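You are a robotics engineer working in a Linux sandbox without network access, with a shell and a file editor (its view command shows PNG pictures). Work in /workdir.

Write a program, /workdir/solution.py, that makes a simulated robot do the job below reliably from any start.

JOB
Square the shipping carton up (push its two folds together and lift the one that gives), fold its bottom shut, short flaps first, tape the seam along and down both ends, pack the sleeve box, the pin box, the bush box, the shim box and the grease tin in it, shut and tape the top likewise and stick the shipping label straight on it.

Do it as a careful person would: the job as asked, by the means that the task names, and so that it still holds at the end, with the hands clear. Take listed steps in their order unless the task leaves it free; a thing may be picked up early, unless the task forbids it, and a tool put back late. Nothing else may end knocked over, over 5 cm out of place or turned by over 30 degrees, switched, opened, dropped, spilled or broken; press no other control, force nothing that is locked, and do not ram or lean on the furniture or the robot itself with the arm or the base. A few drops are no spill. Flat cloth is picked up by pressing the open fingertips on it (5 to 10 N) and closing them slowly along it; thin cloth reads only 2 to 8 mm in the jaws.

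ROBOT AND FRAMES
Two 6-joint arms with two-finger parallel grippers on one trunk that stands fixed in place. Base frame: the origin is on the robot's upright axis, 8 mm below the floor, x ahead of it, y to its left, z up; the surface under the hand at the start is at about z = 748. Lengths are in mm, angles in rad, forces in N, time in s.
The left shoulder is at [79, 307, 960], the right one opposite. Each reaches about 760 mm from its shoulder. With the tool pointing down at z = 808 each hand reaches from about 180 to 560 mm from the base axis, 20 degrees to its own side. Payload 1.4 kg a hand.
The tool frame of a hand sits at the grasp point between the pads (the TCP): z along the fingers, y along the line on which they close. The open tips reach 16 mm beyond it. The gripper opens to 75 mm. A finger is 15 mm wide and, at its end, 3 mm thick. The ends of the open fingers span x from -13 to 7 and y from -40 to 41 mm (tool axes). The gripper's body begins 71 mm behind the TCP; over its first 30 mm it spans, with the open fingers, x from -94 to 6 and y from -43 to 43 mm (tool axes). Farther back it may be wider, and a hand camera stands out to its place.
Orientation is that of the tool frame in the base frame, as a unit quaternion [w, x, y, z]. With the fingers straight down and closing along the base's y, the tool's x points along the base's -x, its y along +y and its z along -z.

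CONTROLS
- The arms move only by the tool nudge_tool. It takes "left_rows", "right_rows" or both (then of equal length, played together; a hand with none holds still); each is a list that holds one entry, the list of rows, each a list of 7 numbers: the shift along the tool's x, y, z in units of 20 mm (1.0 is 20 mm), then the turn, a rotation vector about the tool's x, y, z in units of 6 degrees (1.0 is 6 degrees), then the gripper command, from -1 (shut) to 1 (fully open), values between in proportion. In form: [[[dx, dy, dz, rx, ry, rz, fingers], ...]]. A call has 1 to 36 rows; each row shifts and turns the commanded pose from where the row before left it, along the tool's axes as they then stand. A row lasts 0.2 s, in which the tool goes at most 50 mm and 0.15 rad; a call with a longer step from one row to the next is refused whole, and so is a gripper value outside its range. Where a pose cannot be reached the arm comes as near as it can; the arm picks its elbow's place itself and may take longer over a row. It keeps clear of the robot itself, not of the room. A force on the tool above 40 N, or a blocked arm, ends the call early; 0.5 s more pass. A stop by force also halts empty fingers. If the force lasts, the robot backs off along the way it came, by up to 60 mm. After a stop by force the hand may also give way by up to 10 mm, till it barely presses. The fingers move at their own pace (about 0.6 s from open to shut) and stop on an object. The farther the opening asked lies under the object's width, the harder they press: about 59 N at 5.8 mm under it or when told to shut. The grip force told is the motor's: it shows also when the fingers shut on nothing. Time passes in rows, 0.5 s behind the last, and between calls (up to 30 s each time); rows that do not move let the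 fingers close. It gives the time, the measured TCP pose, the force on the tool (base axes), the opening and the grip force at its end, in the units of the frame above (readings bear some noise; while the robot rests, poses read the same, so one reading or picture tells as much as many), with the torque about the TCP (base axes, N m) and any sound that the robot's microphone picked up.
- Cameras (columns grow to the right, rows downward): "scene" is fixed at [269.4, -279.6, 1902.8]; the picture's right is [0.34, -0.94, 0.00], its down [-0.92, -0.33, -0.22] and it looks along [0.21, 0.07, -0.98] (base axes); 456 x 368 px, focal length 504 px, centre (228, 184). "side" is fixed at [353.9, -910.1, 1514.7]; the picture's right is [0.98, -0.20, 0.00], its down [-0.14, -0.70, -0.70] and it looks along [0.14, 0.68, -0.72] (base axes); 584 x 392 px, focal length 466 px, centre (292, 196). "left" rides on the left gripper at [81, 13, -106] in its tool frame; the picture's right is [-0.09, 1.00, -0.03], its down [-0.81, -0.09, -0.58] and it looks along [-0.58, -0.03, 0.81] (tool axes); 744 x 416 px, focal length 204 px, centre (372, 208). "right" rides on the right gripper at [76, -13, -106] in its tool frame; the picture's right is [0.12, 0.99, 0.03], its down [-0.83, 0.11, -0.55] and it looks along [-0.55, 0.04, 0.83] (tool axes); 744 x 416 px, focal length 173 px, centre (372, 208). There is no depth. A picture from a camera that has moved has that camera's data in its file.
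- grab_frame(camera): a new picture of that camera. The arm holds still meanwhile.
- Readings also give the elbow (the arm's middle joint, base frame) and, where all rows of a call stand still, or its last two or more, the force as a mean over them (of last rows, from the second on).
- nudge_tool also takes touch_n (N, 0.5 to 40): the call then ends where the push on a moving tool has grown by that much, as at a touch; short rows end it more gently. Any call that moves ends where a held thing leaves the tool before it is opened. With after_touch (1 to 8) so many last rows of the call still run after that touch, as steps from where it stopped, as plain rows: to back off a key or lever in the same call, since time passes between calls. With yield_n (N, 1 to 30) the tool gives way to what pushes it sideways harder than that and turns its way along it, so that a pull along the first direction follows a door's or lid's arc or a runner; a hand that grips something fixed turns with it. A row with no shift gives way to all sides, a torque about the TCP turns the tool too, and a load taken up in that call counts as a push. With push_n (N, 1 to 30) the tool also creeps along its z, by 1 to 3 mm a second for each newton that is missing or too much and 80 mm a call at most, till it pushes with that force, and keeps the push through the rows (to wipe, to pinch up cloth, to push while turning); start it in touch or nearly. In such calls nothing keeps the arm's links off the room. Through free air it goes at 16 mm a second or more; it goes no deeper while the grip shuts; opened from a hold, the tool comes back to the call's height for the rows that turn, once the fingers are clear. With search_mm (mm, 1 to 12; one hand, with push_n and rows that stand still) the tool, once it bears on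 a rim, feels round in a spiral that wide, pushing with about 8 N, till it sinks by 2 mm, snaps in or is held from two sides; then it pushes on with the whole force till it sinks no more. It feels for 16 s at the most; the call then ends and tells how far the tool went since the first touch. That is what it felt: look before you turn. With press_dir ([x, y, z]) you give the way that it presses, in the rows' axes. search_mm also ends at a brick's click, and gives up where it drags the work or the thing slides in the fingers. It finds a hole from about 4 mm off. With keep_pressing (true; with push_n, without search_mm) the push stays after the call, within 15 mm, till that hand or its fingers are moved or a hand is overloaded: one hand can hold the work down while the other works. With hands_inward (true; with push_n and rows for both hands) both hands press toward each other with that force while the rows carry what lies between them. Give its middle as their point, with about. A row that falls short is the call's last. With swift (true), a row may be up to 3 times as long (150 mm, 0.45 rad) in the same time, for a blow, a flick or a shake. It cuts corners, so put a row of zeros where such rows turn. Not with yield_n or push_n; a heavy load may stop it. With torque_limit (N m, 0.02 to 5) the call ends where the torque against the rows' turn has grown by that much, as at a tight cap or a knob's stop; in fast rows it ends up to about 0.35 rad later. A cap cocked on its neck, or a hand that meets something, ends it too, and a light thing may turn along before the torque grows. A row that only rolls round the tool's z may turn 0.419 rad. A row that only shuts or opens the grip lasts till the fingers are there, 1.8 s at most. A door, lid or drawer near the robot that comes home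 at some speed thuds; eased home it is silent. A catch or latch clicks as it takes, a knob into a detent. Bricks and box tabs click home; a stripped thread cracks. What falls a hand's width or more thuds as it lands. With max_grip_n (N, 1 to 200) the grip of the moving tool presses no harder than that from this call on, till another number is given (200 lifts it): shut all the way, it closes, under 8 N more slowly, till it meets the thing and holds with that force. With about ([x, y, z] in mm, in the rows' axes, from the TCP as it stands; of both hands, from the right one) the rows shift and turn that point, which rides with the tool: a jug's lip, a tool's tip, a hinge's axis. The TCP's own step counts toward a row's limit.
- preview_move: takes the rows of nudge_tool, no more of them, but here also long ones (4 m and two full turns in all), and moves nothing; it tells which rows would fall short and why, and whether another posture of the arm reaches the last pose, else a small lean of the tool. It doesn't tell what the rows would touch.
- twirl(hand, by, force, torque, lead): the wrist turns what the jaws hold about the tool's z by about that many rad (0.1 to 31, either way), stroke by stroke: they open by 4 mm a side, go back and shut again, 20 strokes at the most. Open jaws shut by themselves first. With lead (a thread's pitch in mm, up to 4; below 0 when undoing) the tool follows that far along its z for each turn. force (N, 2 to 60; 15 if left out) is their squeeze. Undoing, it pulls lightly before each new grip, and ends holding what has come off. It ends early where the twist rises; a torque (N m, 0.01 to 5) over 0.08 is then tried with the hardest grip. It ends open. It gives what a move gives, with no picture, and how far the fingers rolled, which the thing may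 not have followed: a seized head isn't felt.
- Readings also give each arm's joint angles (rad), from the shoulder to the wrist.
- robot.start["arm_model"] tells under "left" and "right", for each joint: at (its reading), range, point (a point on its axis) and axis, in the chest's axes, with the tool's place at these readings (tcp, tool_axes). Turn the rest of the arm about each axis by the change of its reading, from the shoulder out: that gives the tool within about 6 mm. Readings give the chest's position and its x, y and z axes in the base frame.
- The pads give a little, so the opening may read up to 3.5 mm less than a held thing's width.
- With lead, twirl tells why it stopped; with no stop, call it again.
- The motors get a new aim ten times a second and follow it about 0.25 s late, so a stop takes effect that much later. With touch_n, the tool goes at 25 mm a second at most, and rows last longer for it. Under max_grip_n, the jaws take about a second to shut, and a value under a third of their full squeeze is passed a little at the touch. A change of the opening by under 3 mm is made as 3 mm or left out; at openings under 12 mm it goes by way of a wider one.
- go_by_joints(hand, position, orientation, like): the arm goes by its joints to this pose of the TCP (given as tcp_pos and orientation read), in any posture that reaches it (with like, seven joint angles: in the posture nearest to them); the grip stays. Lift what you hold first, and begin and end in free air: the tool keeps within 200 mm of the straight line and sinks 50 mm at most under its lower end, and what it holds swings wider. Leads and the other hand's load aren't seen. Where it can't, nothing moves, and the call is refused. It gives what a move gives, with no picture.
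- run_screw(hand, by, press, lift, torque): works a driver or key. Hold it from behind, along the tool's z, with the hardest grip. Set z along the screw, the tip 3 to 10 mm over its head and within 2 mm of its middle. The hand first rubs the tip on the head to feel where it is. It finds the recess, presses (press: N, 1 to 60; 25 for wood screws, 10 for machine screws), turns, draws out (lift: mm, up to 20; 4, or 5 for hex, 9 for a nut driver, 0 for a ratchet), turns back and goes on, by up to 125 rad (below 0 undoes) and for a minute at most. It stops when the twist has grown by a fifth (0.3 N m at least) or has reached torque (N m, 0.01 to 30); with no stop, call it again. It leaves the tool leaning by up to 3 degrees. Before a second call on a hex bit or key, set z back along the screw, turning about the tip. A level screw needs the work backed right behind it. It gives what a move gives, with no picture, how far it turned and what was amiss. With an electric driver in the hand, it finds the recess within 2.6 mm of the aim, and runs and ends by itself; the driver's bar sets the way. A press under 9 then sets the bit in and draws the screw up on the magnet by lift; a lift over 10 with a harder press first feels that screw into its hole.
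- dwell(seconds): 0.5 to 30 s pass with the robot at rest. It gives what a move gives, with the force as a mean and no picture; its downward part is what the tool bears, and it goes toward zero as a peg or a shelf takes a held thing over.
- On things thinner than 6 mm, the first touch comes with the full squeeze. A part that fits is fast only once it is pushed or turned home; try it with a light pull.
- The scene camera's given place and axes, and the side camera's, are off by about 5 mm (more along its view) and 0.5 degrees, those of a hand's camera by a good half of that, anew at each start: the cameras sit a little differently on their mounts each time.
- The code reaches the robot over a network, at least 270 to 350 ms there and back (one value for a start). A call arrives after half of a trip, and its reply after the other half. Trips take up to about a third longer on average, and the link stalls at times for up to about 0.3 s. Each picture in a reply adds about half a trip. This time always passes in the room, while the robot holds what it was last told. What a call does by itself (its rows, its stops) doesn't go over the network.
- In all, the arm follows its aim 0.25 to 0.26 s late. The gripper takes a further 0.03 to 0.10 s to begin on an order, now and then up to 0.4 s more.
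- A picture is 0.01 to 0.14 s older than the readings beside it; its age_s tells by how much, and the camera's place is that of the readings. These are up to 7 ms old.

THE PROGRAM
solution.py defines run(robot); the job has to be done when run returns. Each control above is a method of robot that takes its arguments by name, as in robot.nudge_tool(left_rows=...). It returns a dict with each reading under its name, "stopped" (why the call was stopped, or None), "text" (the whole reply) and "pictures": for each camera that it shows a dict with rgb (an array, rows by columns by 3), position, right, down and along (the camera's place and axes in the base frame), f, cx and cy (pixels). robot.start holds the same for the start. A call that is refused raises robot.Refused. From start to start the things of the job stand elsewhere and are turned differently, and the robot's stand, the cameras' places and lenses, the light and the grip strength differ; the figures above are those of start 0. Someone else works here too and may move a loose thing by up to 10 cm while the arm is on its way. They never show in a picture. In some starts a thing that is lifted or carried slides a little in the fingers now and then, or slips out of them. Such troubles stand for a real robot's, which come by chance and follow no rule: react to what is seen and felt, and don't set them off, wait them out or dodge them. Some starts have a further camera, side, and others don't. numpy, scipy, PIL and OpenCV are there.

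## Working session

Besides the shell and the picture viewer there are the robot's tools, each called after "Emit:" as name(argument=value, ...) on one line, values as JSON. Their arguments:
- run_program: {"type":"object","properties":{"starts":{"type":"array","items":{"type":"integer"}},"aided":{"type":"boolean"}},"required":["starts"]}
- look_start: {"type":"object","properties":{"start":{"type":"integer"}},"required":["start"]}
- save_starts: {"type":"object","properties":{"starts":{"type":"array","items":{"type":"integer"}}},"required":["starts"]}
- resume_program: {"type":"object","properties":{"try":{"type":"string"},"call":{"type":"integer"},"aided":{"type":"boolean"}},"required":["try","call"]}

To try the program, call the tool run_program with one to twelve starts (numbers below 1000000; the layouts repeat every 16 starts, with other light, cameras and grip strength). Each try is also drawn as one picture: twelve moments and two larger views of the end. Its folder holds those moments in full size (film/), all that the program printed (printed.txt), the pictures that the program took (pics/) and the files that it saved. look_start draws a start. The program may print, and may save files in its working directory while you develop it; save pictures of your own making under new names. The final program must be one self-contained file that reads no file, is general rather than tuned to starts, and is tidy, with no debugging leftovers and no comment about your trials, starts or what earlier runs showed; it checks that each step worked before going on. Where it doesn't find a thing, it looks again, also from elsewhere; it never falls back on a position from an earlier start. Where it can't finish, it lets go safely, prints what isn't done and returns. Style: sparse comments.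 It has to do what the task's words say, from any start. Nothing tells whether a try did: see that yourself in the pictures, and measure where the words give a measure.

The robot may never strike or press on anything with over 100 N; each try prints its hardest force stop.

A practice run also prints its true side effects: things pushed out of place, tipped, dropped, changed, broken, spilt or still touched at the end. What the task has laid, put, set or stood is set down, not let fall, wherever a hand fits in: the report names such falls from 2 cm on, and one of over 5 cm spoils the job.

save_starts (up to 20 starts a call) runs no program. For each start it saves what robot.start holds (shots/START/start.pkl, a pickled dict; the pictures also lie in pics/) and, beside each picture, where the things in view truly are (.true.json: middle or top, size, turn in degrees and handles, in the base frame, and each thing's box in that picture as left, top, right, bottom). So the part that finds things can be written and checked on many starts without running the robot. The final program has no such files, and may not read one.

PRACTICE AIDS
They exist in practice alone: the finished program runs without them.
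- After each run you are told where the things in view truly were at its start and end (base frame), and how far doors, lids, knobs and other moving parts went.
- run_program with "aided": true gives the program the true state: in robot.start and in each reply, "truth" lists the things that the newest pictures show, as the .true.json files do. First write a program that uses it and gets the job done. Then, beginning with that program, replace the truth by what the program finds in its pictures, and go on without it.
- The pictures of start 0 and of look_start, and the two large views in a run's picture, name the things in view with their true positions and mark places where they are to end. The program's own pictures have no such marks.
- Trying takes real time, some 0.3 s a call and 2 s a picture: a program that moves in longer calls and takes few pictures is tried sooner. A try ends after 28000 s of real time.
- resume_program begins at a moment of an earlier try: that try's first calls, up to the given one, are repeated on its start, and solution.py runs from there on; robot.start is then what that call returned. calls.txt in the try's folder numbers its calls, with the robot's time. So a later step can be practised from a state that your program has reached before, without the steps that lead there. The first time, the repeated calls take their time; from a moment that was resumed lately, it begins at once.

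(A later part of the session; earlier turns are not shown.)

```bash
cd /workdir && cat src/things.py src/job.py
```

```text
CARD, LENGTH, WIDTH, FLAP, INSET = 3.7, 220.0, 150.0, 76.4, 3.0
HALF_HEIGHT = (48.1, 44.1, 48.1, 44.1)


def panels(opening, flaps=np.zeros((2, 4))):
    """Walls and flaps, seen from the front wall's outer middle: x along it, y to the top, z to the back wall."""
    side = WIDTH * vec(math.cos(opening), 0, math.sin(opening))
    a, b = vec(-LENGTH / 2, 0, CARD), vec(LENGTH / 2, 0, CARD)
    creases = [a, b, b + side, a + side, a]
    bodies = []
    for k, half in enumerate(HALF_HEIGHT):
        run = creases[k + 1] - creases[k]
        along = unit(run)
        out = vec(along[2], 0, -along[0])
        bodies.append(block(creases[k] - half * EY, run, 2 * half * EY, CARD * out))
        for end, angles in zip((-EY, EY), flaps):
            c, s = math.cos(angles[k]), math.sin(angles[k])
            face = s * end + c * out
            bodies.append(block(creases[k] + INSET * along + half * end + CARD / 2 * (out - face),
                                run - 2 * INSET * along, FLAP * (c * end - s * out), CARD * face))
    return np.array(bodies)


def flat_carton(x):
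    return vec(x[0], x[1], 0) + panels(2 * DEG) @ turn(x[2] * EZ).T


class Carton:
    """Its middle and axes (as in panels), its opening and its flaps: bottom, top by front, right, back, left."""

    def __init__(self, p, R):
        self.p, self.R, self.opening, self.flaps = p, R, 2 * DEG, np.zeros((2, 4))

    def bodies(self, opening=None, flaps=None):
        own = panels(self.opening if opening is None else opening, self.flaps if flaps is None else flaps)
        return self.p + (own - own[::3].mean((0, 1))) @ self.R.T

    def origin(self):
        return self.bodies()[0].mean(0) - CARD / 2 * self.R[:, 2]

    @property
    def upper(self):
        return int(self.R[2, 1] > 0)

    @property
    def seam(self):
        """The long direction, to the right."""
        return self.R[:, 0] * np.sign(-self.R[1, 0])

    def hinge(self, toward):
        """The number, crease middle and outward direction of the upper flap that faces this way."""
        walls = self.bodies()[::3]
        k = int(np.argmax((walls[:, 1] - walls[:, 0]) @ toward))
        return k, walls[k].mean(0) + HALF_HEIGHT[k] * EZ, unit(walls[k, 1] - walls[k, 0])

    def on_flap(self, toward, angle, radius, off=0.0):
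        _, middle, out = self.hinge(toward)
        c, s = math.cos(angle * DEG), math.sin(angle * DEG)
        return middle + radius * (c * EZ - s * out) + (CARD / 2 + off) * (s * EZ + c * out)

    def track(self, rig, views, shift=8, opening=0.05, flaps=0.0, learn=False):
        def shape(x):
            bodies = (self.bodies(x[3], x[4:].reshape(2, 4)) - self.p) @ turn(x[2] * EZ).T
            return bodies + (x[0], x[1], -bodies[..., 2].min())

        guess = np.r_[self.p[:2], 0, self.opening, self.flaps.ravel()]
        spread = np.r_[shift, shift, shift / 100, opening, np.ravel(flaps + 0 * self.flaps)] + 1e-3
        x, doubt, seen = fit(rig, views, shape, guess, spread, card_rim, (20, 14, 9, 6, 4, 2.5, 2.5), learn)
        self.p = shape(x)[::3].mean((0, 1)) + rig.table * EZ
        self.R, self.opening, self.flaps = turn(x[2] * EZ) @ self.R, x[3], x[4:].reshape(2, 4)
        note("track", self.p, (x - guess)[:3] / (1, 1, DEG), x[3:] / DEG, doubt[:4] / (1, 1, DEG, DEG), round(seen, 2))
        return seen


class Thing:
    def __init__(self, shape, p, R, weight=0.0, balls=np.zeros((0, 4))):
        self.shape, self.p, self.R, self.weight, self.balls = np.array(shape), p, R, weight, balls

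    def bodies(self):
        return self.p + self.shape @ self.R.T


ROLLER, HANDLE = vec(141.5, -50.5, 29), vec(-50, -17.5, 24)
GUN_SHAPE = ([block(vec(-153, -29, 0), 135 * EX, 23 * EY, 48 * EZ), block(vec(80, -62, 0), 74 * EX, 45 * EY, 55 * EZ)]
             + [vec(35, 7, 0) + block(vec(-55, -23, 0), 110 * EX, 46 * EY, 57 * EZ) @ turn(a * DEG * EZ).T
                for a in (0, 45, 90, 135)])
GUN_BALLS = np.vstack([chain((-140, -17, 29, 22), (-30, -17, 29, 22), 5),
                       [(35 + 38 * math.cos(a), 7 + 38 * math.sin(a), z, 18) for a in np.arange(10) * math.pi / 5 for z in (19, 40)],
                       [(x, y, z, 10) for x, y in ((141.5, -50.5), (122, -34), (100, -25)) for z in (12, 29, 46)]])
TIP = vec(2, 0, 15.5)
NO_PUSH = np.zeros(3)


def hand(ahead, tilt=0.0, lean=0.0, roll=0.0):
    """The tool pointing down, rolled, leant to the left and then tilted toward the level direction ahead (degrees)."""
    return frame(EZ, ahead) @ turn(-tilt * DEG * EY) @ turn(lean * DEG * EX) @ turn(math.pi * EY) @ turn(roll * DEG * EZ)


def tip_at(point, R, opening=0, tip=TIP):
    return point - R @ tip, R, opening


def shifted(pose, shift):
    return (pose[0] + shift, *pose[1:])


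def level(heading):
    return vec(math.cos(heading * DEG), math.sin(heading * DEG), 0)


def gun_hold(tilt, roll):
    return HANDLE, hand(EX, tilt, 0, roll)


def roller_at(point, pull, lean, hold):
    """The tool's pose for the gun's roller at this point, with the handle leant (degrees) the way of the pull."""
    down = -math.cos(lean * DEG) * EZ - math.sin(lean * DEG) * pull
    R = frame(np.cross(EZ, pull), down)
    return point + R @ (hold[0] - ROLLER), R @ hold[1], 0


WORK = gun_hold(20, 180)


class Packer(Planner):
    def look(self, arm, target, heading, tilt, distance, leeway=1.0):
        room = Room(self.obstacles())

        def pose(heading, tilt, roll, distance):
            R = hand(level(heading), tilt, 0, roll)
            return target - distance * R[:, 2], R, arm.opening

        middle, spread = vec(heading, tilt, 0, distance), vec(30 * leeway, 20 * leeway, 90, 0.25 * distance)
        style = self.choose(lambda *style: [(room, {arm.side: pose(*style)})], middle - spread, middle + spread, "look")
        self.travel(arm, *pose(*style))
        arm.idle = True
        return self.view(arm.side)

    def watch(self, **doubts):
        views = [self.look(self.right, self.carton.p, 45, 45, 210), self.look(self.left, self.carton.p, -50, 50, 210),
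                 self.view("scene")]
        if self.carton.track(self.rig, views, **doubts) < 0.15:
            raise Failure("the carton is not where it should be")

    def drag(self, goal, heading):
        """Slides the flat carton under the open fingertips."""
        carton, right = self.carton, self.right
        room = Room(self.obstacles())
        yaw = wrap(heading - math.atan2(carton.R[1, 1], carton.R[0, 1]))
        ends = (carton.p, 0), (vec(*goal[:2], carton.p[2]), yaw)

        def poses(heading, tilt):
            return [tip_at(p + 6.3 * EZ, turn(yaw * EZ) @ hand(level(heading), tilt), 75, TIP + 5 * EX) for p, yaw in ends]

        first, last = poses(*self.choose(lambda *style: [(room, {"right": pose}) for pose in poses(*style)],
                                         (-40, 0), (70, 40), "slide the carton"))
        self.travel(right, *shifted(first, 30 * EZ))
        self.go(right, first, at(push=-13 * EZ), speed=40)
        self.go(right, last, speed=60, spin=0.2, rest=1)
        self.go(right, at(push=NO_PUSH), shifted(last, 40 * EZ))
        carton.p, carton.R = ends[1][0], turn(yaw * EZ) @ carton.R
        self.watch(shift=15, opening=0)

    def square(self):
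        carton, left, right = self.carton, self.left, self.right
        c, u, v = carton.origin(), carton.R[:, 0], carton.R[:, 1]
        others = self.obstacles(False)
        rooms = {a: Room(others + list(c + panels(a * DEG) @ carton.R.T)) for a in (2, 60, 90, 135)}

        def pin(along, tilt, lean):
            return tip_at(c + along * u - 124.5 * v + CARD * EZ, hand(v, tilt, lean, 90))

        def scoop(angle, across, lean, heading, roll):
            R = turn(heading * DEG * EZ) @ hand(v, 0, lean, roll)
            radial, radius = math.cos(angle * DEG) * u + math.sin(angle * DEG) * EZ, max(130, 146 - angle / 2)
            point = c + 110 * u + across * v + CARD * EZ + radius * radial - 6 * np.cross(radial, v)
            return tip_at(point, R, 75, TIP - 40.5 * EY)

        def plan(*style):
            yield rooms[2], {"left": pin(*style[:3]), "right": shifted(scoop(1, *style[3:]), 16 * u)}
            for angle in (135, 90, 60):
                yield rooms[angle], {"left": pin(*style[:3]), "right": scoop(angle, *style[3:])}

        style = self.choose(plan, (-20, 30, -25, -36, 34, -30, -20), (30, 40, 15, -20, 50, 20, 20), "square the carton")
        pose = pin(*style[:3])
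        self.travel(left, *shifted(pose, 25 * EZ - 10 * v))
        self.go(left, shifted(pose, 3 * EZ - 10 * v), speed=40)
        self.settle(left, within=1)
        self.go(left, shifted(pose, 3 * EZ + 6 * v), speed=20, rest=1)
        self.go(left, shifted(pose, 6 * v), at(push=3 * v - 12 * EZ), speed=20, rest=1)
        pose = scoop(1, *style[3:])
        self.travel(right, *shifted(pose, 16 * u + 30 * EZ))
        self.go(right, shifted(pose, 16 * u), speed=30)
        self.settle(right, within=1)
        self.go(right, shifted(pose, 14 * u - 3 * EZ), shifted(pose, -7 * u - 3 * EZ), speed=20, rest=1)
        self.go(right, *[scoop(a, *style[3:]) for a in (8, 16, 24)], speed=30)
        self.go(right, *[scoop(a, *style[3:]) for a in range(33, 144, 10)], speed=70, rest=2)
        note(ang("w"))
        self.go(right, *[scoop(a, *style[3:]) for a in range(133, 90, -10)], speed=70)
        note(ang("w"))
        self.go(right, shifted(scoop(90, *style[3:]), 45 * u), speed=25)
        note(ang("w"))
        self.go(left, at(push=NO_PUSH), at(left.aim[0] + 20 * EZ - 25 * v))
        carton.opening = 83 * DEG
        carton.p += c - carton.origin()
        self.watch(opening=0.15)
        note(ang("w"))

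    def tip_up(self, arm, goal, yaw):
        """Stands the lying carton on its far end: lifts its upper flap, carries it pinched and eases it over."""
        carton = self.carton
        u, v = carton.seam, np.cross(EZ, carton.seam)
        own = carton.bodies() - carton.p
        flap = int(np.argmax(own.mean(1) @ (EZ - v)))
        far, near, half = (own @ v).max(), (own @ v).min(), own[..., 2].max()
        heel, tip = far * v - half * EZ, (near + 22) * v + (half - CARD / 2) * EZ
        first, last = carton.p + heel, vec(*goal[:2], self.rig.table) - turn(yaw * EZ) @ (half * v)
        others, stages = self.obstacles(False), {}
        for angle in (0, 8, 16, 25, 35, 45, 55, 65, 74, 82, 90):
            t = np.clip((angle - 25) / 40, 0, 1)
            R = turn(t * yaw * EZ) @ turn(-angle * DEG * u)
            p = first + t * (last - first) - R @ heel + 8 * (0 < t < 1) * EZ
            stages[angle] = p, R, Room(others + list(p + np.delete(own, flap, axis=0) @ R.T))

        def pose(angle, style, opening, back=0):
            p, R, _ = stages[angle]
            along, heading = style
            askew = turn((angle - np.clip(angle, 25, 65)) * DEG * u)
            return tip_at(p + R @ (tip + along * u - back * v), R @ askew @ hand(v, 90, heading, -90 * SIGN[arm.side]), opening)

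        def plan(*style):
            for angle, opening, back in ((0, 40, 35), (90, 40, 30), (65, 0, 0), (45, 0, 0), (25, 0, 0), (0, 40, 0)):
                yield stages[angle][2], {arm.side: pose(angle, style, opening, back)}

        style = self.choose(plan, (-25, -40), (25, 40), "stand the carton up")
        self.travel(arm, *pose(0, style, 40, 35))
        self.go(arm, pose(0, style, 40), speed=50)
        self.settle(arm)
        self.go(arm, *[pose(a, style, 16) for a in (0, 8, 16, 25)], speed=50, rest=1)
        note(ang("w", "kbf"), arm.p - arm.aim[0])
        self.grip(arm, 0)
        note(ang("w", "kbf"), arm.p - arm.aim[0], arm.gap)
        self.go(arm, *[pose(a, style, 0) for a in (35, 45, 55, 65)], speed=70, spin=0.3, rest=1)
        note(ang("w", "kbf"), arm.p - arm.aim[0], arm.gap)
        self.go(arm, pose(74, style, 0), *[pose(a, style, 16) for a in (82, 90)], speed=45, rest=1)
        note(ang("w", "kbf"), arm.p - arm.aim[0], arm.gap)
        self.go(arm, at(opening=40), at(), pose(90, style, 40, 35), speed=60)
        arm.idle = True
        carton.p, carton.R = stages[90][0], stages[90][1] @ carton.R
        self.watch(shift=15, opening=0.1, flaps=0.1)
        note(ang("w", "kbf", "ftf"))

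    def shift(self, goal, heading, over=0):
        """Slides the carton between both hands to the goal; with over, it also rolls that far onto its far side."""
        carton = self.carton
        u, v = carton.seam, np.cross(EZ, carton.seam)
        own, others = carton.bodies() - carton.p, self.obstacles(False)
        yaw = wrap(heading * DEG - math.atan2(v[1], v[0]))
        pivot = -45 * v - 15 * EZ if over else 15 * EZ * carton.upper
        stages = []
        for t in np.linspace(0, 1, 7):
            R = turn(t * yaw * EZ) @ turn(-t * over * DEG * u)
            p = carton.p + t * (vec(*goal, 0) - carton.p)
            p[2] = self.rig.table - (own @ R.T)[..., 2].min()
            stages.append((p, R, Room(others + list(p + own @ R.T))))

        def hands(k, style, off=0, force=0):
            p, R, _ = stages[k]
            ahead, rolled = turn(k / 6 * yaw * EZ) @ v, min(k, 4) / 6 * over
            return {side: (*tip_at(p + R @ (pivot + s * (117 + off) * u), hand(ahead, tilt - rolled, s * lean, -s * roll)),
                           -s * force * R @ u)
                    for (side, s), (tilt, lean, roll) in zip(SIGN.items(), np.reshape(style, (2, 3)))}

        style = self.choose(lambda *style: ((stages[k][2], hands(k, style, off)) for k, off in ((0, 2), (6, 2), (4, 2), (2, 2), (6, 25), (0, 25))),
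                            (over / 4 - 10, 25, 30) * 2, (over / 3 + 50, 70, 110) * 2, "move the carton")
        for side, arm in self.arms.items():
            self.travel(arm, *hands(0, style, 25)[side][:3])
        self.move(**hands(0, style, 8), speed=50)
        self.settle(*self.arms.values())
        self.both([hands(0, style, 0, force) for force in np.linspace(0, 14, 12)], speed=20)
        for k in range(1, 7):
            self.both([hands(k, style, 0, 14)], speed=50, spin=0.25, rest=1)
            note(ang("w"), self.left.p - self.left.aim[0], self.right.p - self.right.aim[0])
        self.both([hands(6, style, 0, force) for force in np.linspace(14, 0, 8)] + [hands(6, style, 25)], speed=40)
        self.left.idle = self.right.idle = True
        carton.p, carton.R = stages[-1][0], stages[-1][1] @ carton.R
        self.watch(shift=15)

    def crease(self, toward, goal, force, slope, low, high):
        """Folds two opposite flaps at once, so that the pushes on the carton cancel. The right hand's faces this way."""
        carton = self.carton
        ahead = np.cross(EZ, carton.seam)
        numbers = [carton.hinge(s * toward)[0] for s in SIGN.values()]
        rest = np.delete(carton.bodies(), [3 * k + 1 + carton.upper for k in numbers], axis=0)
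        rooms = Room(self.obstacles()), Room(self.obstacles(False) + list(rest))

        def pose(side, angle, style, off=0, force=0):
            s = SIGN[side]
            tilt, lean, roll = np.reshape(style, (2, 3))[int(s > 0)]
            point = carton.on_flap(s * toward, angle, 57, off + 3 + 19 * math.tan(max(0, slope - angle) * DEG))
            point -= s * carton.seam * 15 * math.tan(lean * DEG) * np.clip((50 - angle) / 30, 0, 1) * abs(toward @ ahead)
            inward = -s * toward * math.cos(max(slope, angle) * DEG) - EZ * math.sin(max(slope, angle) * DEG)
            return *tip_at(point, hand(ahead, tilt, s * lean, -s * roll)), force * inward

        def plan(*style):
            for room, angle, off in ((rooms[1], goal, 0), (rooms[0], 0, 20), (rooms[1], 0.6 * goal, 0), (rooms[1], 30, 0)):
                yield room, {side: pose(side, angle, style, off) for side in SIGN}

        style = self.choose(plan, low, high, "fold the flaps")
        for side, arm in self.arms.items():
            self.travel(arm, *pose(side, 0, style, 20)[:3])
        self.move(**{side: pose(side, 0, style, 8) for side in SIGN}, speed=40)
        self.settle(*self.arms.values())
        self.move(**{side: pose(side, 0, style) for side in SIGN}, speed=20)
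        angles, forces, asked = np.zeros(2), np.full(2, force), 0
        for _ in range(18):
            steps = np.linspace(asked, min(goal, angles.min() + 12 + asked / 6), 5)[1:]
            asked = steps[-1]
            self.move(**{side: [pose(side, a, style, 0, f * min(1, a / 12)) for a in steps]
                         for side, f in zip(SIGN, forces)}, speed=40, rest=1)
            angles = asked + vec(*[(arm.p - arm.aim[0]) @ unit(arm.push) for arm in self.arms.values()])
            forces = np.clip(forces + 0.09 * (asked - angles), 0.4 * force, 2 * force)
            note(round(asked), angles, forces, ang("lbf", "rbf", "fbf", "kbf") if not carton.upper else ang("ltf", "rtf", "ftf", "ktf"))
            if angles.min() > goal - 4:
                break
        self.robot.dwell(seconds=4)
        back = np.linspace(goal, 0.6 * goal - 15, 6)
        self.move(**{side: [pose(side, a, style, 0, f * max(0, 1 - k / 3)) for k, a in enumerate(back)]
                     + [pose(side, back[-1], style, 25)] for side, f in zip(SIGN, forces)}, speed=50)
        carton.flaps[carton.upper, numbers] = 0.59 * goal * DEG
        self.left.idle = self.right.idle = True

    def take(self, arm, thing, hold, opening):
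        p, R = thing.p + thing.R @ hold[0], thing.R @ hold[1]
        self.travel(arm, p + 60 * EZ, R, opening)
        self.go(arm, at(p), speed=60)
        self.settle(arm)
        self.grip(arm, 0)
        arm.burden = thing.weight, (thing.bodies().mean((0, 1)) - p) @ R
        arm.carried = placed(thing.balls, -hold[0] @ hold[1], hold[1].T)
        self.go(arm, at(p + 25 * EZ), speed=50, rest=1)
        note("took", arm.gap)

    def put(self, arm, thing, hold, p, R, opening):
        thing.p, thing.R = p, R
        self.go(arm, at(p + R @ hold[0] + 8 * EZ, R @ hold[1]), speed=60)
        self.settle(arm, within=2.5)
        self.go(arm, at(p + R @ hold[0] - 2 * EZ), speed=20)
        arm.burden, arm.carried = (0.0, np.zeros(3)), np.zeros((0, 4))
        self.go(arm, at(), rest=2)
        self.go(arm, at(opening=opening), rest=3)
        self.go(arm, at(arm.aim[0] + 60 * EZ), speed=80)

    def tape(self):
        """Rolls the gun up the right end, along the seam and down the left end, while the left hand holds the carton."""
        carton, left, right = self.carton, self.left, self.right
        pull, far, top = -carton.seam, np.cross(EZ, carton.seam), carton.p + 50 * EZ
        ajar = self.obstacles()
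        carton.flaps[carton.upper] = 90 * DEG
        room = Room(self.obstacles())
        right.contact = (ROLLER - HANDLE) @ WORK[1]
        error = np.zeros(3)

        def roller(along, up, lean, push=NO_PUSH):
            return *roller_at(top + error + along * pull + up * EZ, pull, lean, WORK), push

        def straddle(up, heading, tilt, opening=50):
            return tip_at(top + 30 * pull + up * EZ, hand(turn(heading * DEG * EZ) @ -pull, tilt), opening, TIP + 5 * EX)

        def steady(up, along, across, heading, tilt, roll):
            return tip_at(top + along * pull + across * far + up * EZ, hand(level(heading), tilt, 0, roll), 0, TIP + 5 * EX)

        def plan(*style):
            for spot in ((130, -60, 55), (130, 0, 55), (95, 16, 45)):
                yield room, {"right": roller(*spot), "left": steady(3, *style[2:])}
            for spot in ((-130, -60, -5), (-45, 16, 10), (-130, 0, -5)):
                yield room, {"right": roller(*spot), "left": straddle(3, *style[:2])}

        def tell(tag):
            r = right.p + right.R @ right.contact - top
            note(tag, vec(r @ pull, r[2], r @ far), right.force, ang("fbf", "ftf"), [l for l in self.last["text"].split("\n") if "heard" in l])

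        style = self.choose(plan, (-20, 35, 10, 30, -120, 45, -50), (20, 60, 70, 55, -70, 68, 20), "tape the seam")
        self.travel(left, *straddle(62, *style[:2], 70), blocks=ajar)
        self.settle(left)
        self.go(left, straddle(36, *style[:2], 70), (*straddle(0, *style[:2]), -16 * EZ), speed=25, rest=1)
        self.travel(right, *roller(-150, -60, -3)[:3])
        self.go(right, roller(-132, -60, -3), speed=30)
        self.settle(right)
        self.go(right, roller(-126, -60, -3), at(push=5 * pull), speed=20, rest=2)
        tell("on")
        self.go(right, roller(-126, -6, -3, 5 * pull), speed=25, rest=1)
        tell("up")
        self.go(right, roller(-122, 10, 0, 2.5 * pull), roller(-106, 13, 5), roller(-102, 12, 10, -6 * EZ), speed=20, spin=0.2, rest=2)
        tell("top")
        error += (right.p + right.R @ right.contact - top - 12 * EZ) * EZ
        self.go(right, roller(-102, 12, 10, -6 * EZ), roller(-45, 12, 10, -6 * EZ), speed=30, rest=1)
        tell("-45")
        self.go(left, at(push=NO_PUSH), shifted(straddle(30, *style[:2]), 20 * pull))
        self.travel(left, *shifted(steady(40, *style[2:]), 30 * far))
        self.go(right, roller(30, 12, 25, -6 * EZ), roller(95, 12, 45, -6 * EZ), speed=40, spin=0.2, rest=1)
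        tell("95")
        self.go(left, steady(0, *style[2:]), at(push=-18 * EZ), speed=40)
        snap("left")
        for a in (0, 30, 60, 90):
            n = math.cos(a * DEG) * EZ + math.sin(a * DEG) * pull
            self.go(right, roller(107 + a / 13 + 12 * n @ pull, 12 * n[2] - a / 20, 55, -5 * n), speed=25, spin=0.2, rest=1)
            tell(a)
        self.go(right, roller(126, -60, 55, -5 * pull), speed=25, rest=2)
        tell("down"); snap("left")
        for lean in (45, 35, 25, 15):
            self.go(right, roller(126 + max(0, 40 - lean) / 2, -60, lean, -3 * pull), speed=40, spin=0.2, rest=1)
            tell(lean)
        for along in (160, 190, 220, 250):
            self.go(right, roller(along, -60, 15), speed=40, rest=1)
            tell(along)
        self.go(left, at(push=NO_PUSH), steady(40, *style[2:]))
```

```bash
cd /workdir && cat src/vision.py src/dbg.py exp/common.py exp/g2.py exp/g4.py build.py
```

```text
SLACK = [0.8] * 3 + [0.004] * 3
CORNERS = np.array([[i, j, k] for i in (0, 1) for j in (0, 1) for k in (0, 1)], float)


def block(origin, a, b, c):
    return origin + CORNERS @ np.array([a, b, c])


def camera_pose(picture):
    U, _, V = np.linalg.svd(np.array([picture["right"], picture["down"], picture["along"]]).T)
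    return vec(*picture["position"]), U @ V


class Rig:
    """Estimates of the joints' offsets, the seats of the cameras and arms, and the table's height."""

    PART = {"left": slice(0, 17), "right": slice(17, 34), "scene": slice(34, 40)}

    def __init__(self, start):
        self.mount = {}
        for side in SIGN:
            p, R = forward(side, np.delete(start[side + "_joint angles"], 2))
            eye, axes = camera_pose(start["pictures"][side])
            self.mount[side] = R.T @ (eye - p), R.T @ axes
        arm = [0.02, 0.03, 0.04, 0.06, 0.03, 0.035, 3, 3, 4, 0.005, 0.005, 0.005, 4, 3, 3, 0.005, 0.006]
        trunk = np.zeros((5, 41))
        trunk[:, 12:17] = trunk[:, 29:34] = np.diag([12, 5, 5, 0.01, 0.025])
        self.state = np.r_[np.zeros(40), 740.0]
        self.weight = np.linalg.inv(np.diag(vec(*arm, *arm, 5, 5, 10, 0.009, 0.009, 0.009, 8) ** 2) + trunk.T @ trunk)

    @property
    def table(self):
        return self.state[-1]

    def tool(self, side, q, state=None, weight=None):
        """Where the tool truly is at these joint readings."""
        x = (self.state if state is None else state)[self.PART[side]]
        p, R = forward(side, q + x[:6] + GEAR_GIVE * (gravity(side, q) if weight is None else weight))
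        lean, foot = turn([x[15], x[16], 0]), vec(60, 0, 900)
        return foot + x[12:15] + lean @ (p - foot), lean @ R

    def posture(self, side, p, R, exact=True):
        """The joint readings at which the tool truly has this pose."""
        x = self.state[self.PART[side]]
        lean, foot = turn([x[15], x[16], 0]), vec(60, 0, 900)
        q = inverse(side, foot + lean.T @ (p - foot - x[12:15]), lean.T @ R) - x[:6]
        return q - GEAR_GIVE * gravity(side, q) if exact else q

    def eye(self, view, state):
        x = state[self.PART[view.name]]
        if view.name == "scene":
            return view.given[0] + x[:3], turn(x[3:]) @ view.given[1]
        p, R = self.tool(view.name, view.joints, state, view.weight)
        seat, axes = self.mount[view.name]
        return p + R @ (seat + x[6:9]), R @ turn(x[9:12]) @ axes


class View:
    def __init__(self, rig, name, picture):
        self.name = name
        self.given = camera_pose(picture)
        self.f, self.centre = picture["f"], vec(picture["cx"] - 0.5, picture["cy"] - 0.5)
        self.rgb = cv2.GaussianBlur(np.asarray(picture["rgb"], np.float32), (0, 0), 0.7)
        if name in SIGN:
            seat, axes = rig.mount[name]
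            R = self.given[1] @ axes.T
            self.joints = inverse(name, self.given[0] - R @ seat, R)
            self.weight = gravity(name, self.joints)
            self.p, self.R = seat, axes
            column, row = self.project(vec(-15, 0, -115)).astype(int)
            row = min(row, len(self.rgb) - 20)
            grey = self.rgb[row - 20:row + 20, column - 25:column + 25].mean((0, 1)) + 1
            self.rgb *= grey.mean() / grey
        self.p, self.R = rig.eye(self, rig.state)

    def project(self, points):
        d = (points - self.p) @ self.R
        return d[..., :2] / np.maximum(d[..., 2:], 5) * self.f + self.centre

    def ray(self, pixels):
        d = (pixels - self.centre) / self.f
        return d @ self.R.T[:2] + self.R[:, 2]

    def on_level(self, pixels, z):
        d = self.ray(pixels)
        return self.p + d * (z - self.p[2]) / np.minimum(d[..., 2:], -1e-3)

    def shows(self, pixels, border=2):
        return ((pixels >= border) & (pixels < np.array(self.rgb.shape[1::-1]) - 1 - border)).all(-1)

    def sample(self, pixels):
        pixels = pixels.astype(np.float32)
        return cv2.remap(self.rgb, pixels[..., 0], pixels[..., 1], cv2.INTER_LINEAR, borderMode=cv2.BORDER_CONSTANT)


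def tint(rgb):
    """Redness and blueness (log ratios to green), and brightness."""
    log = np.log(rgb + 6)
    return log[..., 0] - log[..., 1], log[..., 2] - log[..., 1], rgb.mean(-1)


def is_card(rgb):
    red, blue, light = tint(rgb)
    return (red > 0.08) & (red < 0.42) & (blue < -0.1) & (blue > -0.62) & (light > 22)


def is_room(rgb):
    red, _, light = tint(rgb)
    return (red < -0.07) & (light > 25)


def card_rim(inner, outer):
    return is_card(inner) & is_room(outer)


def outline(view, bodies, spacing=5):
    """Points on the common outline of convex bodies: two corners, the share between them and the normal."""
    found, hulls, first = [], [], 0
    for body in bodies:
        pixels = view.project(body)
        depth = (body - view.p) @ view.R[:, 2]
        a = cv2.convexHull(pixels.astype(np.float32), returnPoints=False)[:, 0]
        b = np.roll(a, -1)
        length = np.linalg.norm(pixels[b] - pixels[a], axis=1) + 1e-9
        normals = (pixels[b] - pixels[a])[:, ::-1] * (1, -1) / length[:, None]
        hulls.append((normals, (normals * pixels[a]).sum(1)))
        for i, j, count, normal in zip(a, b, np.minimum(length / spacing + 0.5, 40).astype(int), normals):
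            if min(depth[i], depth[j]) > 5:
                found += [(first + i, first + j, (k + 0.5) / count, *normal) for k in range(count)]
        first += len(body)
    found = np.array(found).reshape(-1, 5)
    pixels = view.project(between(np.vstack(bodies), found)) + 0.05 * found[:, 3:]
    keep = view.shows(pixels, 3)
    for normals, distances in hulls:
        keep &= (pixels @ normals.T - distances).max(1) > 0
    return found[keep]


def between(corners, marks):
    a, b = corners[..., marks[:, 0].astype(int), :], corners[..., marks[:, 1].astype(int), :]
    return a + marks[:, 2:3] * (b - a)


def find_edges(view, pixels, normals, reach, rim):
    """How far along each normal the nearest fitting edge lies, and whether there is one."""
    steps = np.arange(-math.ceil(reach) - 3, math.ceil(reach) + 3.1, 0.5)
    colours = view.sample(pixels[:, None] + steps[:, None] * normals[:, None])
    inner, outer = colours[:, :-12], colours[:, 12:]
    slope = ((colours[:, 4:-8] - colours[:, 8:-4]) * (inner - outer)).sum(2)
    slope /= np.linalg.norm(inner - outer, axis=2) + 1
    peak = rim(inner, outer)[:, 1:-1] & (slope[:, 1:-1] >= slope[:, :-2]) & (slope[:, 1:-1] > slope[:, 2:])
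    best = (peak * slope[:, 1:-1] / (1 + (steps[7:-7] / reach) ** 2)).argmax(1)
    rows = np.arange(len(pixels))
    before, top, after = (slope[rows, best + k] for k in range(3))
    return steps[best + 7] + 0.25 * (before - after) / np.minimum(before - 2 * top + after, -1e-3), peak[rows, best]


def fit(rig, views, shape, guess, spread, rim, reaches=(16, 10, 6, 4, 2.5, 2.5), learn=False):
    """Fits the parameters of a shape to its outline in the views; gives them, their doubt and the share seen."""
    guess = np.asarray(guess, float)
    size, fixed = len(guess), len(rig.state)
    start = np.r_[rig.state, guess, np.zeros(6 * len(views))]
    slack = [[0.1] * 3 + [1e-4] * 3 if v.name == "scene" else SLACK for v in views]
    prior = np.diag(np.r_[np.ones(fixed), spread, np.ravel(slack)] ** -2.0)
    prior[:fixed, :fixed] = rig.weight
    x, own = start.copy(), slice(fixed, fixed + size)
    for reach in reaches:
        level = x[fixed - 1] * EZ
        bodies = [body + level for body in shape(x[own])]
        corners = np.vstack(bodies)
        motion = np.array([0 * corners + EZ] + [(np.vstack(shape(x[own] + d)) + level - corners) / 1e-4
                                                for d in 1e-4 * np.eye(size)])
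        systems, seen, expected = [], 0, 1
        for k, view in enumerate(views):
            free = fixed + size + 6 * k + np.arange(6)
            part = np.arange(fixed)[rig.PART[view.name]]
            p, R = rig.eye(view, x)
            nudged = [rig.eye(view, x[:fixed] + 1e-5 * (np.arange(fixed) == i)) for i in part]
            twists = np.array([np.r_[p2 - p, (R2 @ R.T)[(2, 0, 1), (1, 2, 0)]] for p2, R2 in nudged]) / 1e-5
            view.p, view.R = p + x[free[:3]], turn(x[free[3:]]) @ R
            marks = outline(view, bodies)
            expected += len(marks)
            if not len(marks):
                continue
            miss, found = find_edges(view, view.project(between(corners, marks)), marks[:, 3:], reach, rim)
            marks, miss = marks[found], miss[found]
            seen += np.sum(np.abs(miss) < 1.2)
            arm = between(corners, marks) - view.p
            d = arm @ view.R
            pull = np.c_[marks[:, 3:], -(marks[:, 3:] * d[:, :2]).sum(1) / d[:, 2]] * view.f / d[:, 2:] @ view.R.T
            by_eye = -np.c_[pull, np.cross(arm, pull)]
            J = np.c_[by_eye @ twists.T, (between(motion, marks) * pull).sum(2).T, by_eye]
            systems.append((np.r_[part, fixed - 1:fixed + size, free], J, miss))
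        step = np.zeros(len(x))
        for scale in (reach, reach / 2, reach / 4, reach / 5):
            H, g = prior.copy(), prior @ (start - x)
            for index, J, miss in systems:
                weight = 1 / (1 + ((miss - J @ step[index]) / scale) ** 2) / max(0.7, reach / 5) ** 2
                H[np.ix_(index, index)] += J.T * weight @ J
                g[index] += J.T @ (weight * miss)
            step = np.linalg.solve(H, g)
        x += step
    doubt = np.linalg.inv(H)
    if learn:
        rig.state, rig.weight = x[:fixed], np.linalg.inv(doubt[:fixed, :fixed])
    fit.debug = x, systems
    return x[own], np.sqrt(np.diag(doubt)[own]), seen / expected
import pickle, os, time, base64, zlib, traceback
np.set_printoptions(precision=1, suppress=True, linewidth=200)
_print = print
_log = open("log.txt", "w")
def print(*args, **kw):
    _print(*args, **kw, file=_log, flush=True)
note = print
class Spy:
    def __init__(s, robot):
        s.r, s.start, s.Refused, s.n, s.truth, s.pics, s.tag = robot, robot.start, robot.Refused, 0, {}, 0, ""
        s.note(robot.start)
    def note(s, reply):
        s.fresh = {t["name"]: t for t in reply.get("truth", [])}
        s.truth.update(s.fresh)
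    def __getattr__(s, name):
        def call(**kw):
            s.n += 1
            reply = getattr(s.r, name)(**kw)
            s.note(reply)
            if reply.get("stopped"): print("STOP", s.n, reply["stopped"][:110])
            if "out of reach" in reply.get("text", "") and name == "nudge_tool": print("SHORT", s.n, reply["text"].split("arm can:")[1].split("\n")[0][:110])
            if name != "grab_frame":
                open("text.txt", "a").write(f"{s.n} " + " | ".join(l for l in reply.get("text", "").split("\n") if not l.startswith(("left_", "right_", "chest"))) + " LAG " + str([np.round(1000 * (a.command - np.delete(reply[k + "_joint angles"], 2))).astype(int).tolist() for k, a in J.arms.items() if k + "_joint angles" in reply]) + "\n")
            if name == "grab_frame":
                os.makedirs("d", exist_ok=True)
                pickle.dump(dict(pictures={kw["camera"]: reply["pictures"][kw["camera"]]}, truth=list(s.fresh.values()), rig=vars(J.rig)), open(f"d/{s.n:04d}_{kw['camera']}{s.tag}.pkl", "wb"))
            return reply
        return call
def snap(*cams, tag=""):
    S.tag = tag and "_" + tag
    for c in cams: S.grab_frame(camera=c)
    S.tag = ""
def _pack(o, memo):
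    if isinstance(o, Spy): return ("__spy__",)
    if type(o).__name__ in globals() and type(o) is globals()[type(o).__name__] and hasattr(o, "__dict__"):
        if id(o) not in memo:
            memo[id(o)] = d = {"__cls__": type(o).__name__}
            d.update({k: _pack(v, memo) for k, v in vars(o).items()})
        return memo[id(o)]
    if isinstance(o, dict): return {k: _pack(v, memo) for k, v in o.items() if k not in ("pictures", "truth")}
    if isinstance(o, (list, tuple)): return type(o)(_pack(v, memo) for v in o)
    return o
def _unpack(o, memo):
    if isinstance(o, tuple) and len(o) == 1 and isinstance(o[0], str) and o[0] == "__spy__": return S
    if isinstance(o, dict) and "__cls__" in o:
        if id(o) not in memo:
            memo[id(o)] = x = object.__new__(globals()[o["__cls__"]])
            vars(x).update({k: _unpack(v, memo) for k, v in o.items() if k != "__cls__"})
        return memo[id(o)]
    if isinstance(o, dict): return {k: _unpack(v, memo) for k, v in o.items()}
    if isinstance(o, (list, tuple)): return type(o)(_unpack(v, memo) for v in o)
    return o
def mark(name):
    pickle.dump((S.n, S.truth, _pack(J, {})), open(f"mark_{name}.pkl", "wb"))
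    print(f"== {name} call {S.n} t {J.last['time_s']:.0f}")
RESUME = None
def run(robot):
    global S, J
    S = Spy(robot)
    names = list(STEPS)
    if RESUME:
        S.n, old, d = pickle.loads(zlib.decompress(base64.b64decode(RESUME[1])))
        S.truth = {**old, **S.truth}
        d["__cls__"] = "Job"
        J = _unpack(d, {})
        names = names[names.index(RESUME[0]) + 1:] if RESUME[0] in names else names
    else:
        J = Job(S)
    try:
        for name in names:
            getattr(J, name)(); mark(name)
    except Exception:
        print(traceback.format_exc()[-900:])
def down(heading, tilt=0.0, roll=0.0, lean=0.0):
    return turn(heading * DEG * EZ) @ turn(lean * DEG * EX) @ turn((180 - tilt) * DEG * EY) @ turn(roll * DEG * EZ)
def brief(arm, tag=""):
    print(tag, arm.side[0], np.round(arm.p), "off", arm.p - arm.aim[0], "F", arm.force)
def ang(*names):
    th = {"".join(w[0] if w != "back" else "k" for w in n.split()[2:]): t for n, t in S.fresh.items() if "shipping carton" in n}
    if "kw" in th: th["w"] = {"now": 180 - th["kw"]["now"]}
    for n in ("lw", "rw"):
        if n in th: th["w"] = th[n]
    return " ".join(f"{n}={th[n]['now']:.1f}" if n in th else f"{n}=?" for n in names) + " in " + str([int(v) for v in th["i"]["top"]] + [int(th["i"]["yaw"])] if "i" in th else "") + (f" tilt {th['']['tilt']}" if "" in th else "")
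def flatframe():
    t = S.truth["shipping carton inside"]
    u = turn(t["yaw"] * DEG * EZ) @ EX; v = np.cross(EZ, u)
    return vec(*t["top"]) + 42 * v - 78.7 * EZ, u, v
def explain(steps, value):
    if value >= 0.8: return ""
    out = []
    for k, (room, poses) in enumerate(steps):
        whole = []
        for side, arm in J.arms.items():
            if side in poses:
                p, R, opening = poses[side][:3]
                q = J.rig.posture(side, p, R, exact=False)
                own = np.vstack([hand_balls(opening), arm.carried]); ft = np.hypot(own[:, 0] - 2, own[:, 2] - 15.5)
                h, links = placed(own, p, R), arm_balls(side, q)
                d = np.where(ft > 14, room.distances(h) / np.clip(0.12 * ft, 1, 15), 9)
                t = f"{k}{side[0]} "
                out += [(margin(q) / .3, t + "J%d" % (1 + np.minimum(q - LIMITS[:, 0] - (0, 0, .455, 0, 0, 0), LIMITS[:, 1] - q).argmin())), (d.min(), t + f"ball{own[d.argmin(), :3].round().astype(int).tolist()}@{h[d.argmin(), :3].round().astype(int).tolist()}"), (room.distance(links[7:-1]) / 20, t + "link"), (min(STAND.distance(h), STAND.distance(links[7:-1]) - 30) / 20, t + "stand")]
            else: h, links = J.balls(arm, arm.wanted)
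            whole.append(np.vstack([h, links + (0, 0, 0, 12)]))
        out.append((ball_distance(*whole) / 20, f"{k} arms"))
    return " | ".join(f"{v:.2f} {t}" for v, t in sorted(out)[:3])
class Common(Packer):
    def obstacles(self, carton=True):
        B = [block(vec(160, -900, self.rig.table - 40), 900 * EX, 1800 * EY, 40 * EZ)]
        for n, t in S.truth.items():
            if "size" in t and len(t["size"]) == 3 and "carton" not in n:
                if "gun" in n:
                    if len(self.right.carried): continue
                    if hasattr(self, "gun"): B += list(self.gun.bodies()); continue
                    G = turn(t["yaw"] * DEG * EZ); o = vec(*t["centre"][:2], self.rig.table)
                    B += [o + b @ G.T for b in GUN_SHAPE]; continue
                R = turn(t["yaw"] * DEG * EZ); s = np.maximum(t["size"], 2)
                B.append(t["centre"] + (CORNERS - .5) * s @ R.T)
        if carton and hasattr(self, "carton"): B += list(self.carton.bodies())
        return B
    def calibrate(self):
        c, u, v = flatframe()
        rig = self.rig
        rng = np.random.default_rng(3)
        views = []
        ring = np.array([c + x * u + y * v for x in np.linspace(-110, 260, 9) for y in np.linspace(-123, 123, 6) if abs(x - 75) > 180 or abs(y) > 120])
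        park = {o: (vec(200, -SIGN[o] * 560, 980), down(-SIGN[o] * 60, 10), 0) for o in SIGN}
        self.swing(**park); views.append(self.view("scene"))
        for s in SIGN:
            w = View(rig, s, self.robot.start["pictures"][s])
            poses = []; cl = self.judge(self.arms[s], self.obstacles())
            while len(poses) < 150:
                p = vec(rng.uniform(230, 680), rng.uniform(-520, 300), c[2] + rng.uniform(120, 260))
                hd = math.degrees(math.atan2(p[1] + 300 * SIGN[s], p[0] - 60))
                R = turn(hd * DEG * EZ) @ turn((180 - rng.uniform(-35, 70)) * DEG * EY) @ turn(rng.uniform(-60, 60) * DEG * EX) @ turn(rng.uniform(-115, 115) * DEG * EZ)
                if margin(inverse(s, p, R)) < 0.08: continue
                w.p, w.R = p + R @ rig.mount[s][0], R @ rig.mount[s][1]
                if w.p[2] < c[2] + 150 or w.p[0] < 170: continue
                px = w.project(ring)
                ok = w.shows(px) & ~((np.abs(px[:, 0] - 372) < np.minimum(110, px[:, 1] - 190)))
                if ok.mean() > 0.7 and np.linalg.norm(w.p - ring.mean(0)) < 400 and (p - c) @ v < 120 and cl(inverse(s, p, R)) > 40: poses.append(inverse(s, p, R))
            Q = np.array(poses); pick = [0]
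            while len(pick) < 11: pick.append(np.min([np.linalg.norm((Q - Q[i]) * (3, 1.5, 1, 1, 1, .6), axis=1) for i in pick], 0).argmax())
            while pick:
                q = self.arms[s].wanted
                i = min(pick, key=lambda i: np.abs(Q[i] - q).sum()); pick.remove(i)
                self.travel(self.arms[s], *rig.tool(s, Q[i]), blocks=[b + 35 * EZ for b in self.obstacles()]); views.append(self.view(s))
            self.travel(self.arms[s], *park[s])
        self.flat, doubt, seen = fit(rig, views, flat_carton, [c[0], c[1], math.atan2(u[1], u[0])], [2, 2, .005], card_rim, (30, 25, 20, 12, 8, 5, 3, 2.5, 2.5), True)
        self.bodies = flat_carton(self.flat) + rig.table * EZ
        print(len(views), c, self.flat, doubt, seen, rig.table)
        if hasattr(fit, "debug"): print("slack", fit.debug[0][44:].reshape(-1, 6).std(0) * [1, 1, 1, 1e3, 1e3, 1e3])
    def true_gun(self):
        g = S.truth["red tape gun"]
        return Thing(GUN_SHAPE, vec(*g["centre"][:2], self.rig.table), turn(g["yaw"] * DEG * EZ), 4.1, GUN_BALLS)
    def begin(self):
        R = turn(self.flat[2] * EZ)
        self.carton = Carton(vec(*self.flat[:2], self.rig.table) + R @ vec(75, 0, 6.3), R)
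    def axes(self):
        u = turn(self.flat[2] * EZ) @ EX
        return vec(*self.flat[:2], self.rig.table), u, np.cross(EZ, u)
    def best(self, arm, options, opening=None, blocks=None, show=True):
        cl = self.judge(arm, self.obstacles(False)[1:] if blocks is None else blocks, opening)
        out = []
        for k, (p, R) in enumerate(options):
            q = self.rig.posture(arm.side, p, R)
            out.append((min(margin(q) * 100, cl(q)), k, round(margin(q), 2), round(cl(q))))
        if show: print("best", max(out))
        return options[max(out)[1]]
    def peek(self, arm, target, eye, tag="", clear=15):
        rng = np.random.default_rng(0); rig = self.rig; seat, axes = rig.mount[arm.side]
        cl = self.judge(arm, self.obstacles()); out = []
        for k in range(1500):
            R = down(rng.uniform(-180, 180), rng.uniform(-40, 90), rng.uniform(-180, 180))
            p = eye - R @ seat; d = (target - eye) @ R @ axes
            if d[2] <= 0 or abs(d[0] / d[2]) > 1 or not -0.7 < d[1] / d[2] < 0.0: continue
            q = rig.posture(arm.side, p, R)
            if margin(q) > 0.05: out.append((np.hypot(*d[:2]) / d[2] + 0.1 * np.abs(q - arm.wanted).sum(), q))
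        for _, q in sorted(out, key=lambda o: o[0]):
            if cl(q) > clear:
                self.travel(arm, *rig.tool(arm.side, q)); snap(arm.side, tag=tag); return
        print("no look", eye)
def gunstate():
    g = S.fresh.get("red tape gun")
    return (str([g["centre"], g["handles"][0], g["tilt"]]) if g else "") + str([(n, t) for n, t in S.fresh.items() if "tape" in n and "gun" not in n])
WORK = gun_hold(20, 180)
class Job(Common):
    def stand(self):
        u = self.carton.R[:, 0]
        self.withdraw(self.left); self.tip_up(self.right, vec(440, -150, 0), wrap(-82 * DEG - math.atan2(u[1], u[0])))
    def shorts(self):
        self.crease(self.carton.seam, 148, 3.8, 14, (-10, 15, 60) * 2, (40, 32, 120) * 2)
    def longs(self):
        self.crease(np.cross(EZ, self.carton.seam), 90, 5.0, 45, (-30, 40, 70, 16, 40, 50), (-16, 65, 130, 30, 65, 110))
        self.watch(shift=15, flaps=np.array([[.2], [0]]))
    def park(self):
        right = self.right
        gun = self.gun = self.true_gun()
        right.carried = np.ones((1, 4)); room = Room(self.obstacles()); right.carried = np.zeros((0, 4))
        first = gun_hold(30, 0)
        def spot(x, y, yaw):
            R = turn(yaw * DEG * EZ)
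            return vec(x, y, gun.p[2] + HANDLE[2]) - R @ HANDLE, R
        def plan(*style):
            p, R = spot(*style)
            for hold in (first, WORK):
                for up in (0, 60): yield room, {"right": (p + R @ hold[0] + up * EZ, R @ hold[1], 60)}
        p, R = spot(*self.choose(plan, (400, -540, -140), (480, -480, -90), "park the gun"))
        self.take(right, gun, first, 60)
        self.go(right, at(p + R @ first[0] + 25 * EZ, R @ first[1]), spin=0.4)
        self.put(right, gun, first, p, R, 60)
        g = self.true_gun(); print(g.p - p, turn_of(g.R @ R.T) / DEG)
    def pick(self):
        self.take(self.right, self.gun, WORK, 60); print(gunstate())
        self.go(self.right, at(self.right.aim[0] + 60 * EZ))
    def seam_point(self, along, up):
        return self.carton.p - along * self.carton.seam + (50 + up) * EZ
    def ready(self):
        left, right, carton = self.left, self.right, self.carton
        ahead = np.cross(EZ, carton.seam)
        R = hand(ahead, 0, -50, 90)
        self.travel(left, *tip_at(self.seam_point(10, 60), R, 66))
        self.settle(left)
        self.go(left, (*tip_at(self.seam_point(10, 36), R, 66), NO_PUSH), (*tip_at(self.seam_point(10, 2), R, 50), -14 * EZ), speed=25, rest=2)
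        brief(left, ang("fbf", "kbf"))
        carton.flaps[carton.upper] = 90 * DEG
        self.travel(right, *roller_at(self.seam_point(-114 - 12 - 25, -35), -carton.seam, 0, WORK)); self.settle(right)
        brief(right, gunstate()); snap("left", "right", "scene")
STEPS = ["stand", "shorts", "longs", "park", "pick", "ready"]
class Job(Common):
    def align(self):
        self.shift((430, -150), 37)
    def pick(self):
        self.gun = self.true_gun()
        self.take(self.right, self.gun, WORK, 60); print(gunstate())
        self.go(self.right, at(self.right.aim[0] + 60 * EZ)); snap("right")
STEPS = ["park", "align", "pick", "tape"]
#!/usr/bin/env python3
"""build.py exp/X.py [RUN[:start] MARK]: dev solution.py; with RUN MARK embeds the state after that step."""
import sys,glob,base64,zlib,pickle,os
lib=[f for f in ('base','vision','motion','plan','things','job') if os.path.exists(f'/workdir/src/{f}.py')]
parts=[open(f'/workdir/src/{f}.py').read().strip('\n') for f in lib]
if sys.argv[1]!='final': parts+=[open('/workdir/src/dbg.py').read(),open('/workdir/exp/common.py').read(),open(sys.argv[1]).read()]
if len(sys.argv)>2:
    run,*st=sys.argv[2].split(':');d=glob.glob('/workdir/runs/%03d_*%s'%(int(run),'start'+st[0] if st else ''))[0]
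    raw=open(f'{d}/mark_{sys.argv[3]}.pkl','rb').read()
    parts.append(f'RESUME = ({sys.argv[3]!r}, {base64.b64encode(zlib.compress(raw))!r})')
    print('resume try',os.path.basename(d),'call',pickle.loads(raw)[0])
open('/workdir/solution.py','w').write('\n\n\n'.join(parts)+'\n')
compile(open('/workdir/solution.py').read(),'solution.py','exec')
```

Emit:
resume_program(try="058_start6", call=161, aided=true)

```text
start 6: the program ran to its end; ended at 567 s after 62 calls; force stops 0; side effects: order gun is still touched; picture: runs/062_start6/film.png
truly, at the start (base frame, mm): shipping carton middle [510.0, -92.0, 750.0], turned -80.0 degrees; sleeve box middle [406.0, 142.0, 762.0], turned -83.0 degrees; shipping carton inside top [469.0, -99.0, 826.0], turned -80.0 degrees; pin box middle [507.0, 183.0, 762.0], turned 64.0 degrees; bush box middle [390.0, 277.0, 764.0], turned 160.0 degrees; shim box middle [563.0, 117.0, 761.0], turned 174.0 degrees; grease tin middle [547.0, 291.0, 763.0], turned 33.0 degrees; shipping label middle [667.0, 138.0, 823.0], turned -92.0 degrees; shipping carton left bottom flap middle [423.0, -72.0, 756.0], turned to 0.0 degrees (shut 90.0, open 0.0); shipping carton front bottom flap middle [426.0, -107.0, 750.0], turned to 0.0 degrees (shut 90.0, open 0.0); shipping carton left wall middle [504.0, -57.0, 756.0], turned to 2.0 degrees (shut 90.0, open 0.0); shipping carton back bottom flap middle [453.0, -255.0, 759.0], turned to 0.0 degrees (shut 90.0, open 0.0); shipping carton right bottom flap middle [463.0, -289.0, 752.0], turned to -0.0 degrees (shut 90.0, open 0.0); shipping carton back wall middle [538.0, -239.0, 759.0], turned to 178.0 degrees (shut 90.0, open 0.0); shipping carton left top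 flap middle [585.0, -42.0, 756.0], turned to 0.0 degrees (shut 90.0, open 0.0); shipping carton front top flap middle [595.0, -76.0, 750.0], turned to 0.0 degrees (shut 90.0, open 0.0)
truly, at the end (base frame, mm): shipping carton middle [370.0, -187.0, 872.0], turned -56.0 degrees; sleeve box middle [406.0, 142.0, 762.0], turned -83.0 degrees; shipping carton inside top [434.0, -143.0, 914.0], turned -56.0 degrees; pin box middle [507.0, 183.0, 762.0], turned 64.0 degrees; bush box middle [390.0, 277.0, 764.0], turned 160.0 degrees; shim box middle [562.0, 120.0, 761.0], turned 177.0 degrees; grease tin middle [547.0, 291.0, 763.0], turned 33.0 degrees; shipping label middle [667.0, 138.0, 823.0], turned -92.0 degrees; shipping carton left bottom flap middle [393.0, -86.0, 915.0], turned to 91.2 degrees (shut 90.0, open 0.0); red tape gun middle [305.0, 25.0, 1002.0], turned -78.0 degrees; shipping carton back bottom flap middle [469.0, -127.0, 920.0], turned to 90.3 degrees (shut 90.0, open 0.0); shipping carton left wall middle [373.0, -53.0, 872.0], turned to 87.4 degrees (shut 90.0, open 0.0); shipping carton front bottom flap middle [402.0, -165.0, 920.0], turned to 90.3 degrees (shut 90.0, open 0.0); shipping carton back wall middle [501.0, -106.0, 872.0], turned to 92.6 degrees (shut 90.0, open 0.0); shipping carton right bottom flap middle [478.0, -206.0, 916.0], turned to 90.3 degrees (shut 90.0, open 0.0); shipping carton back top flap middle [500.0, -106.0, 786.0], turned to 1.7 degrees (shut 90.0, open 0.0)
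truly, parts that move: shipping carton left bottom flap turns from 90 (shut) to 0 (open) degrees: 0 at the start, 0 to 153 on the way, 91.2 at the end; shipping carton front bottom flap turns from 90 (shut) to 0 (open) degrees: 0 at the start, -3.9 to 90.3 on the way, 90.3 at the end; shipping carton left wall turns from 90 (shut) to 0 (open) degrees: 2 at the start, 2 to 92.3 on the way, 87.4 at the end; shipping carton back bottom flap turns from 90 (shut) to 0 (open) degrees: 0 at the start, -3.7 to 90.3 on the way, 90.3 at the end; shipping carton right bottom flap turns from 90 (shut) to 0 (open) degrees: -0 at the start, -0 to 151.7 on the way, 90.3 at the end; shipping carton back wall turns from 90 (shut) to 0 (open) degrees: 178 at the start, 87.7 to 178 on the way, 92.6 at the end; shipping carton left top flap turns from 90 (shut) to 0 (open) degrees: 0 at the start, 0 to 1.4 on the way, 1.3 at the end; shipping carton front top flap turns from 90 (shut) to 0 (open) degrees: 0 at the start, 0 to 2.9 on the way, 0.6 at the end
```

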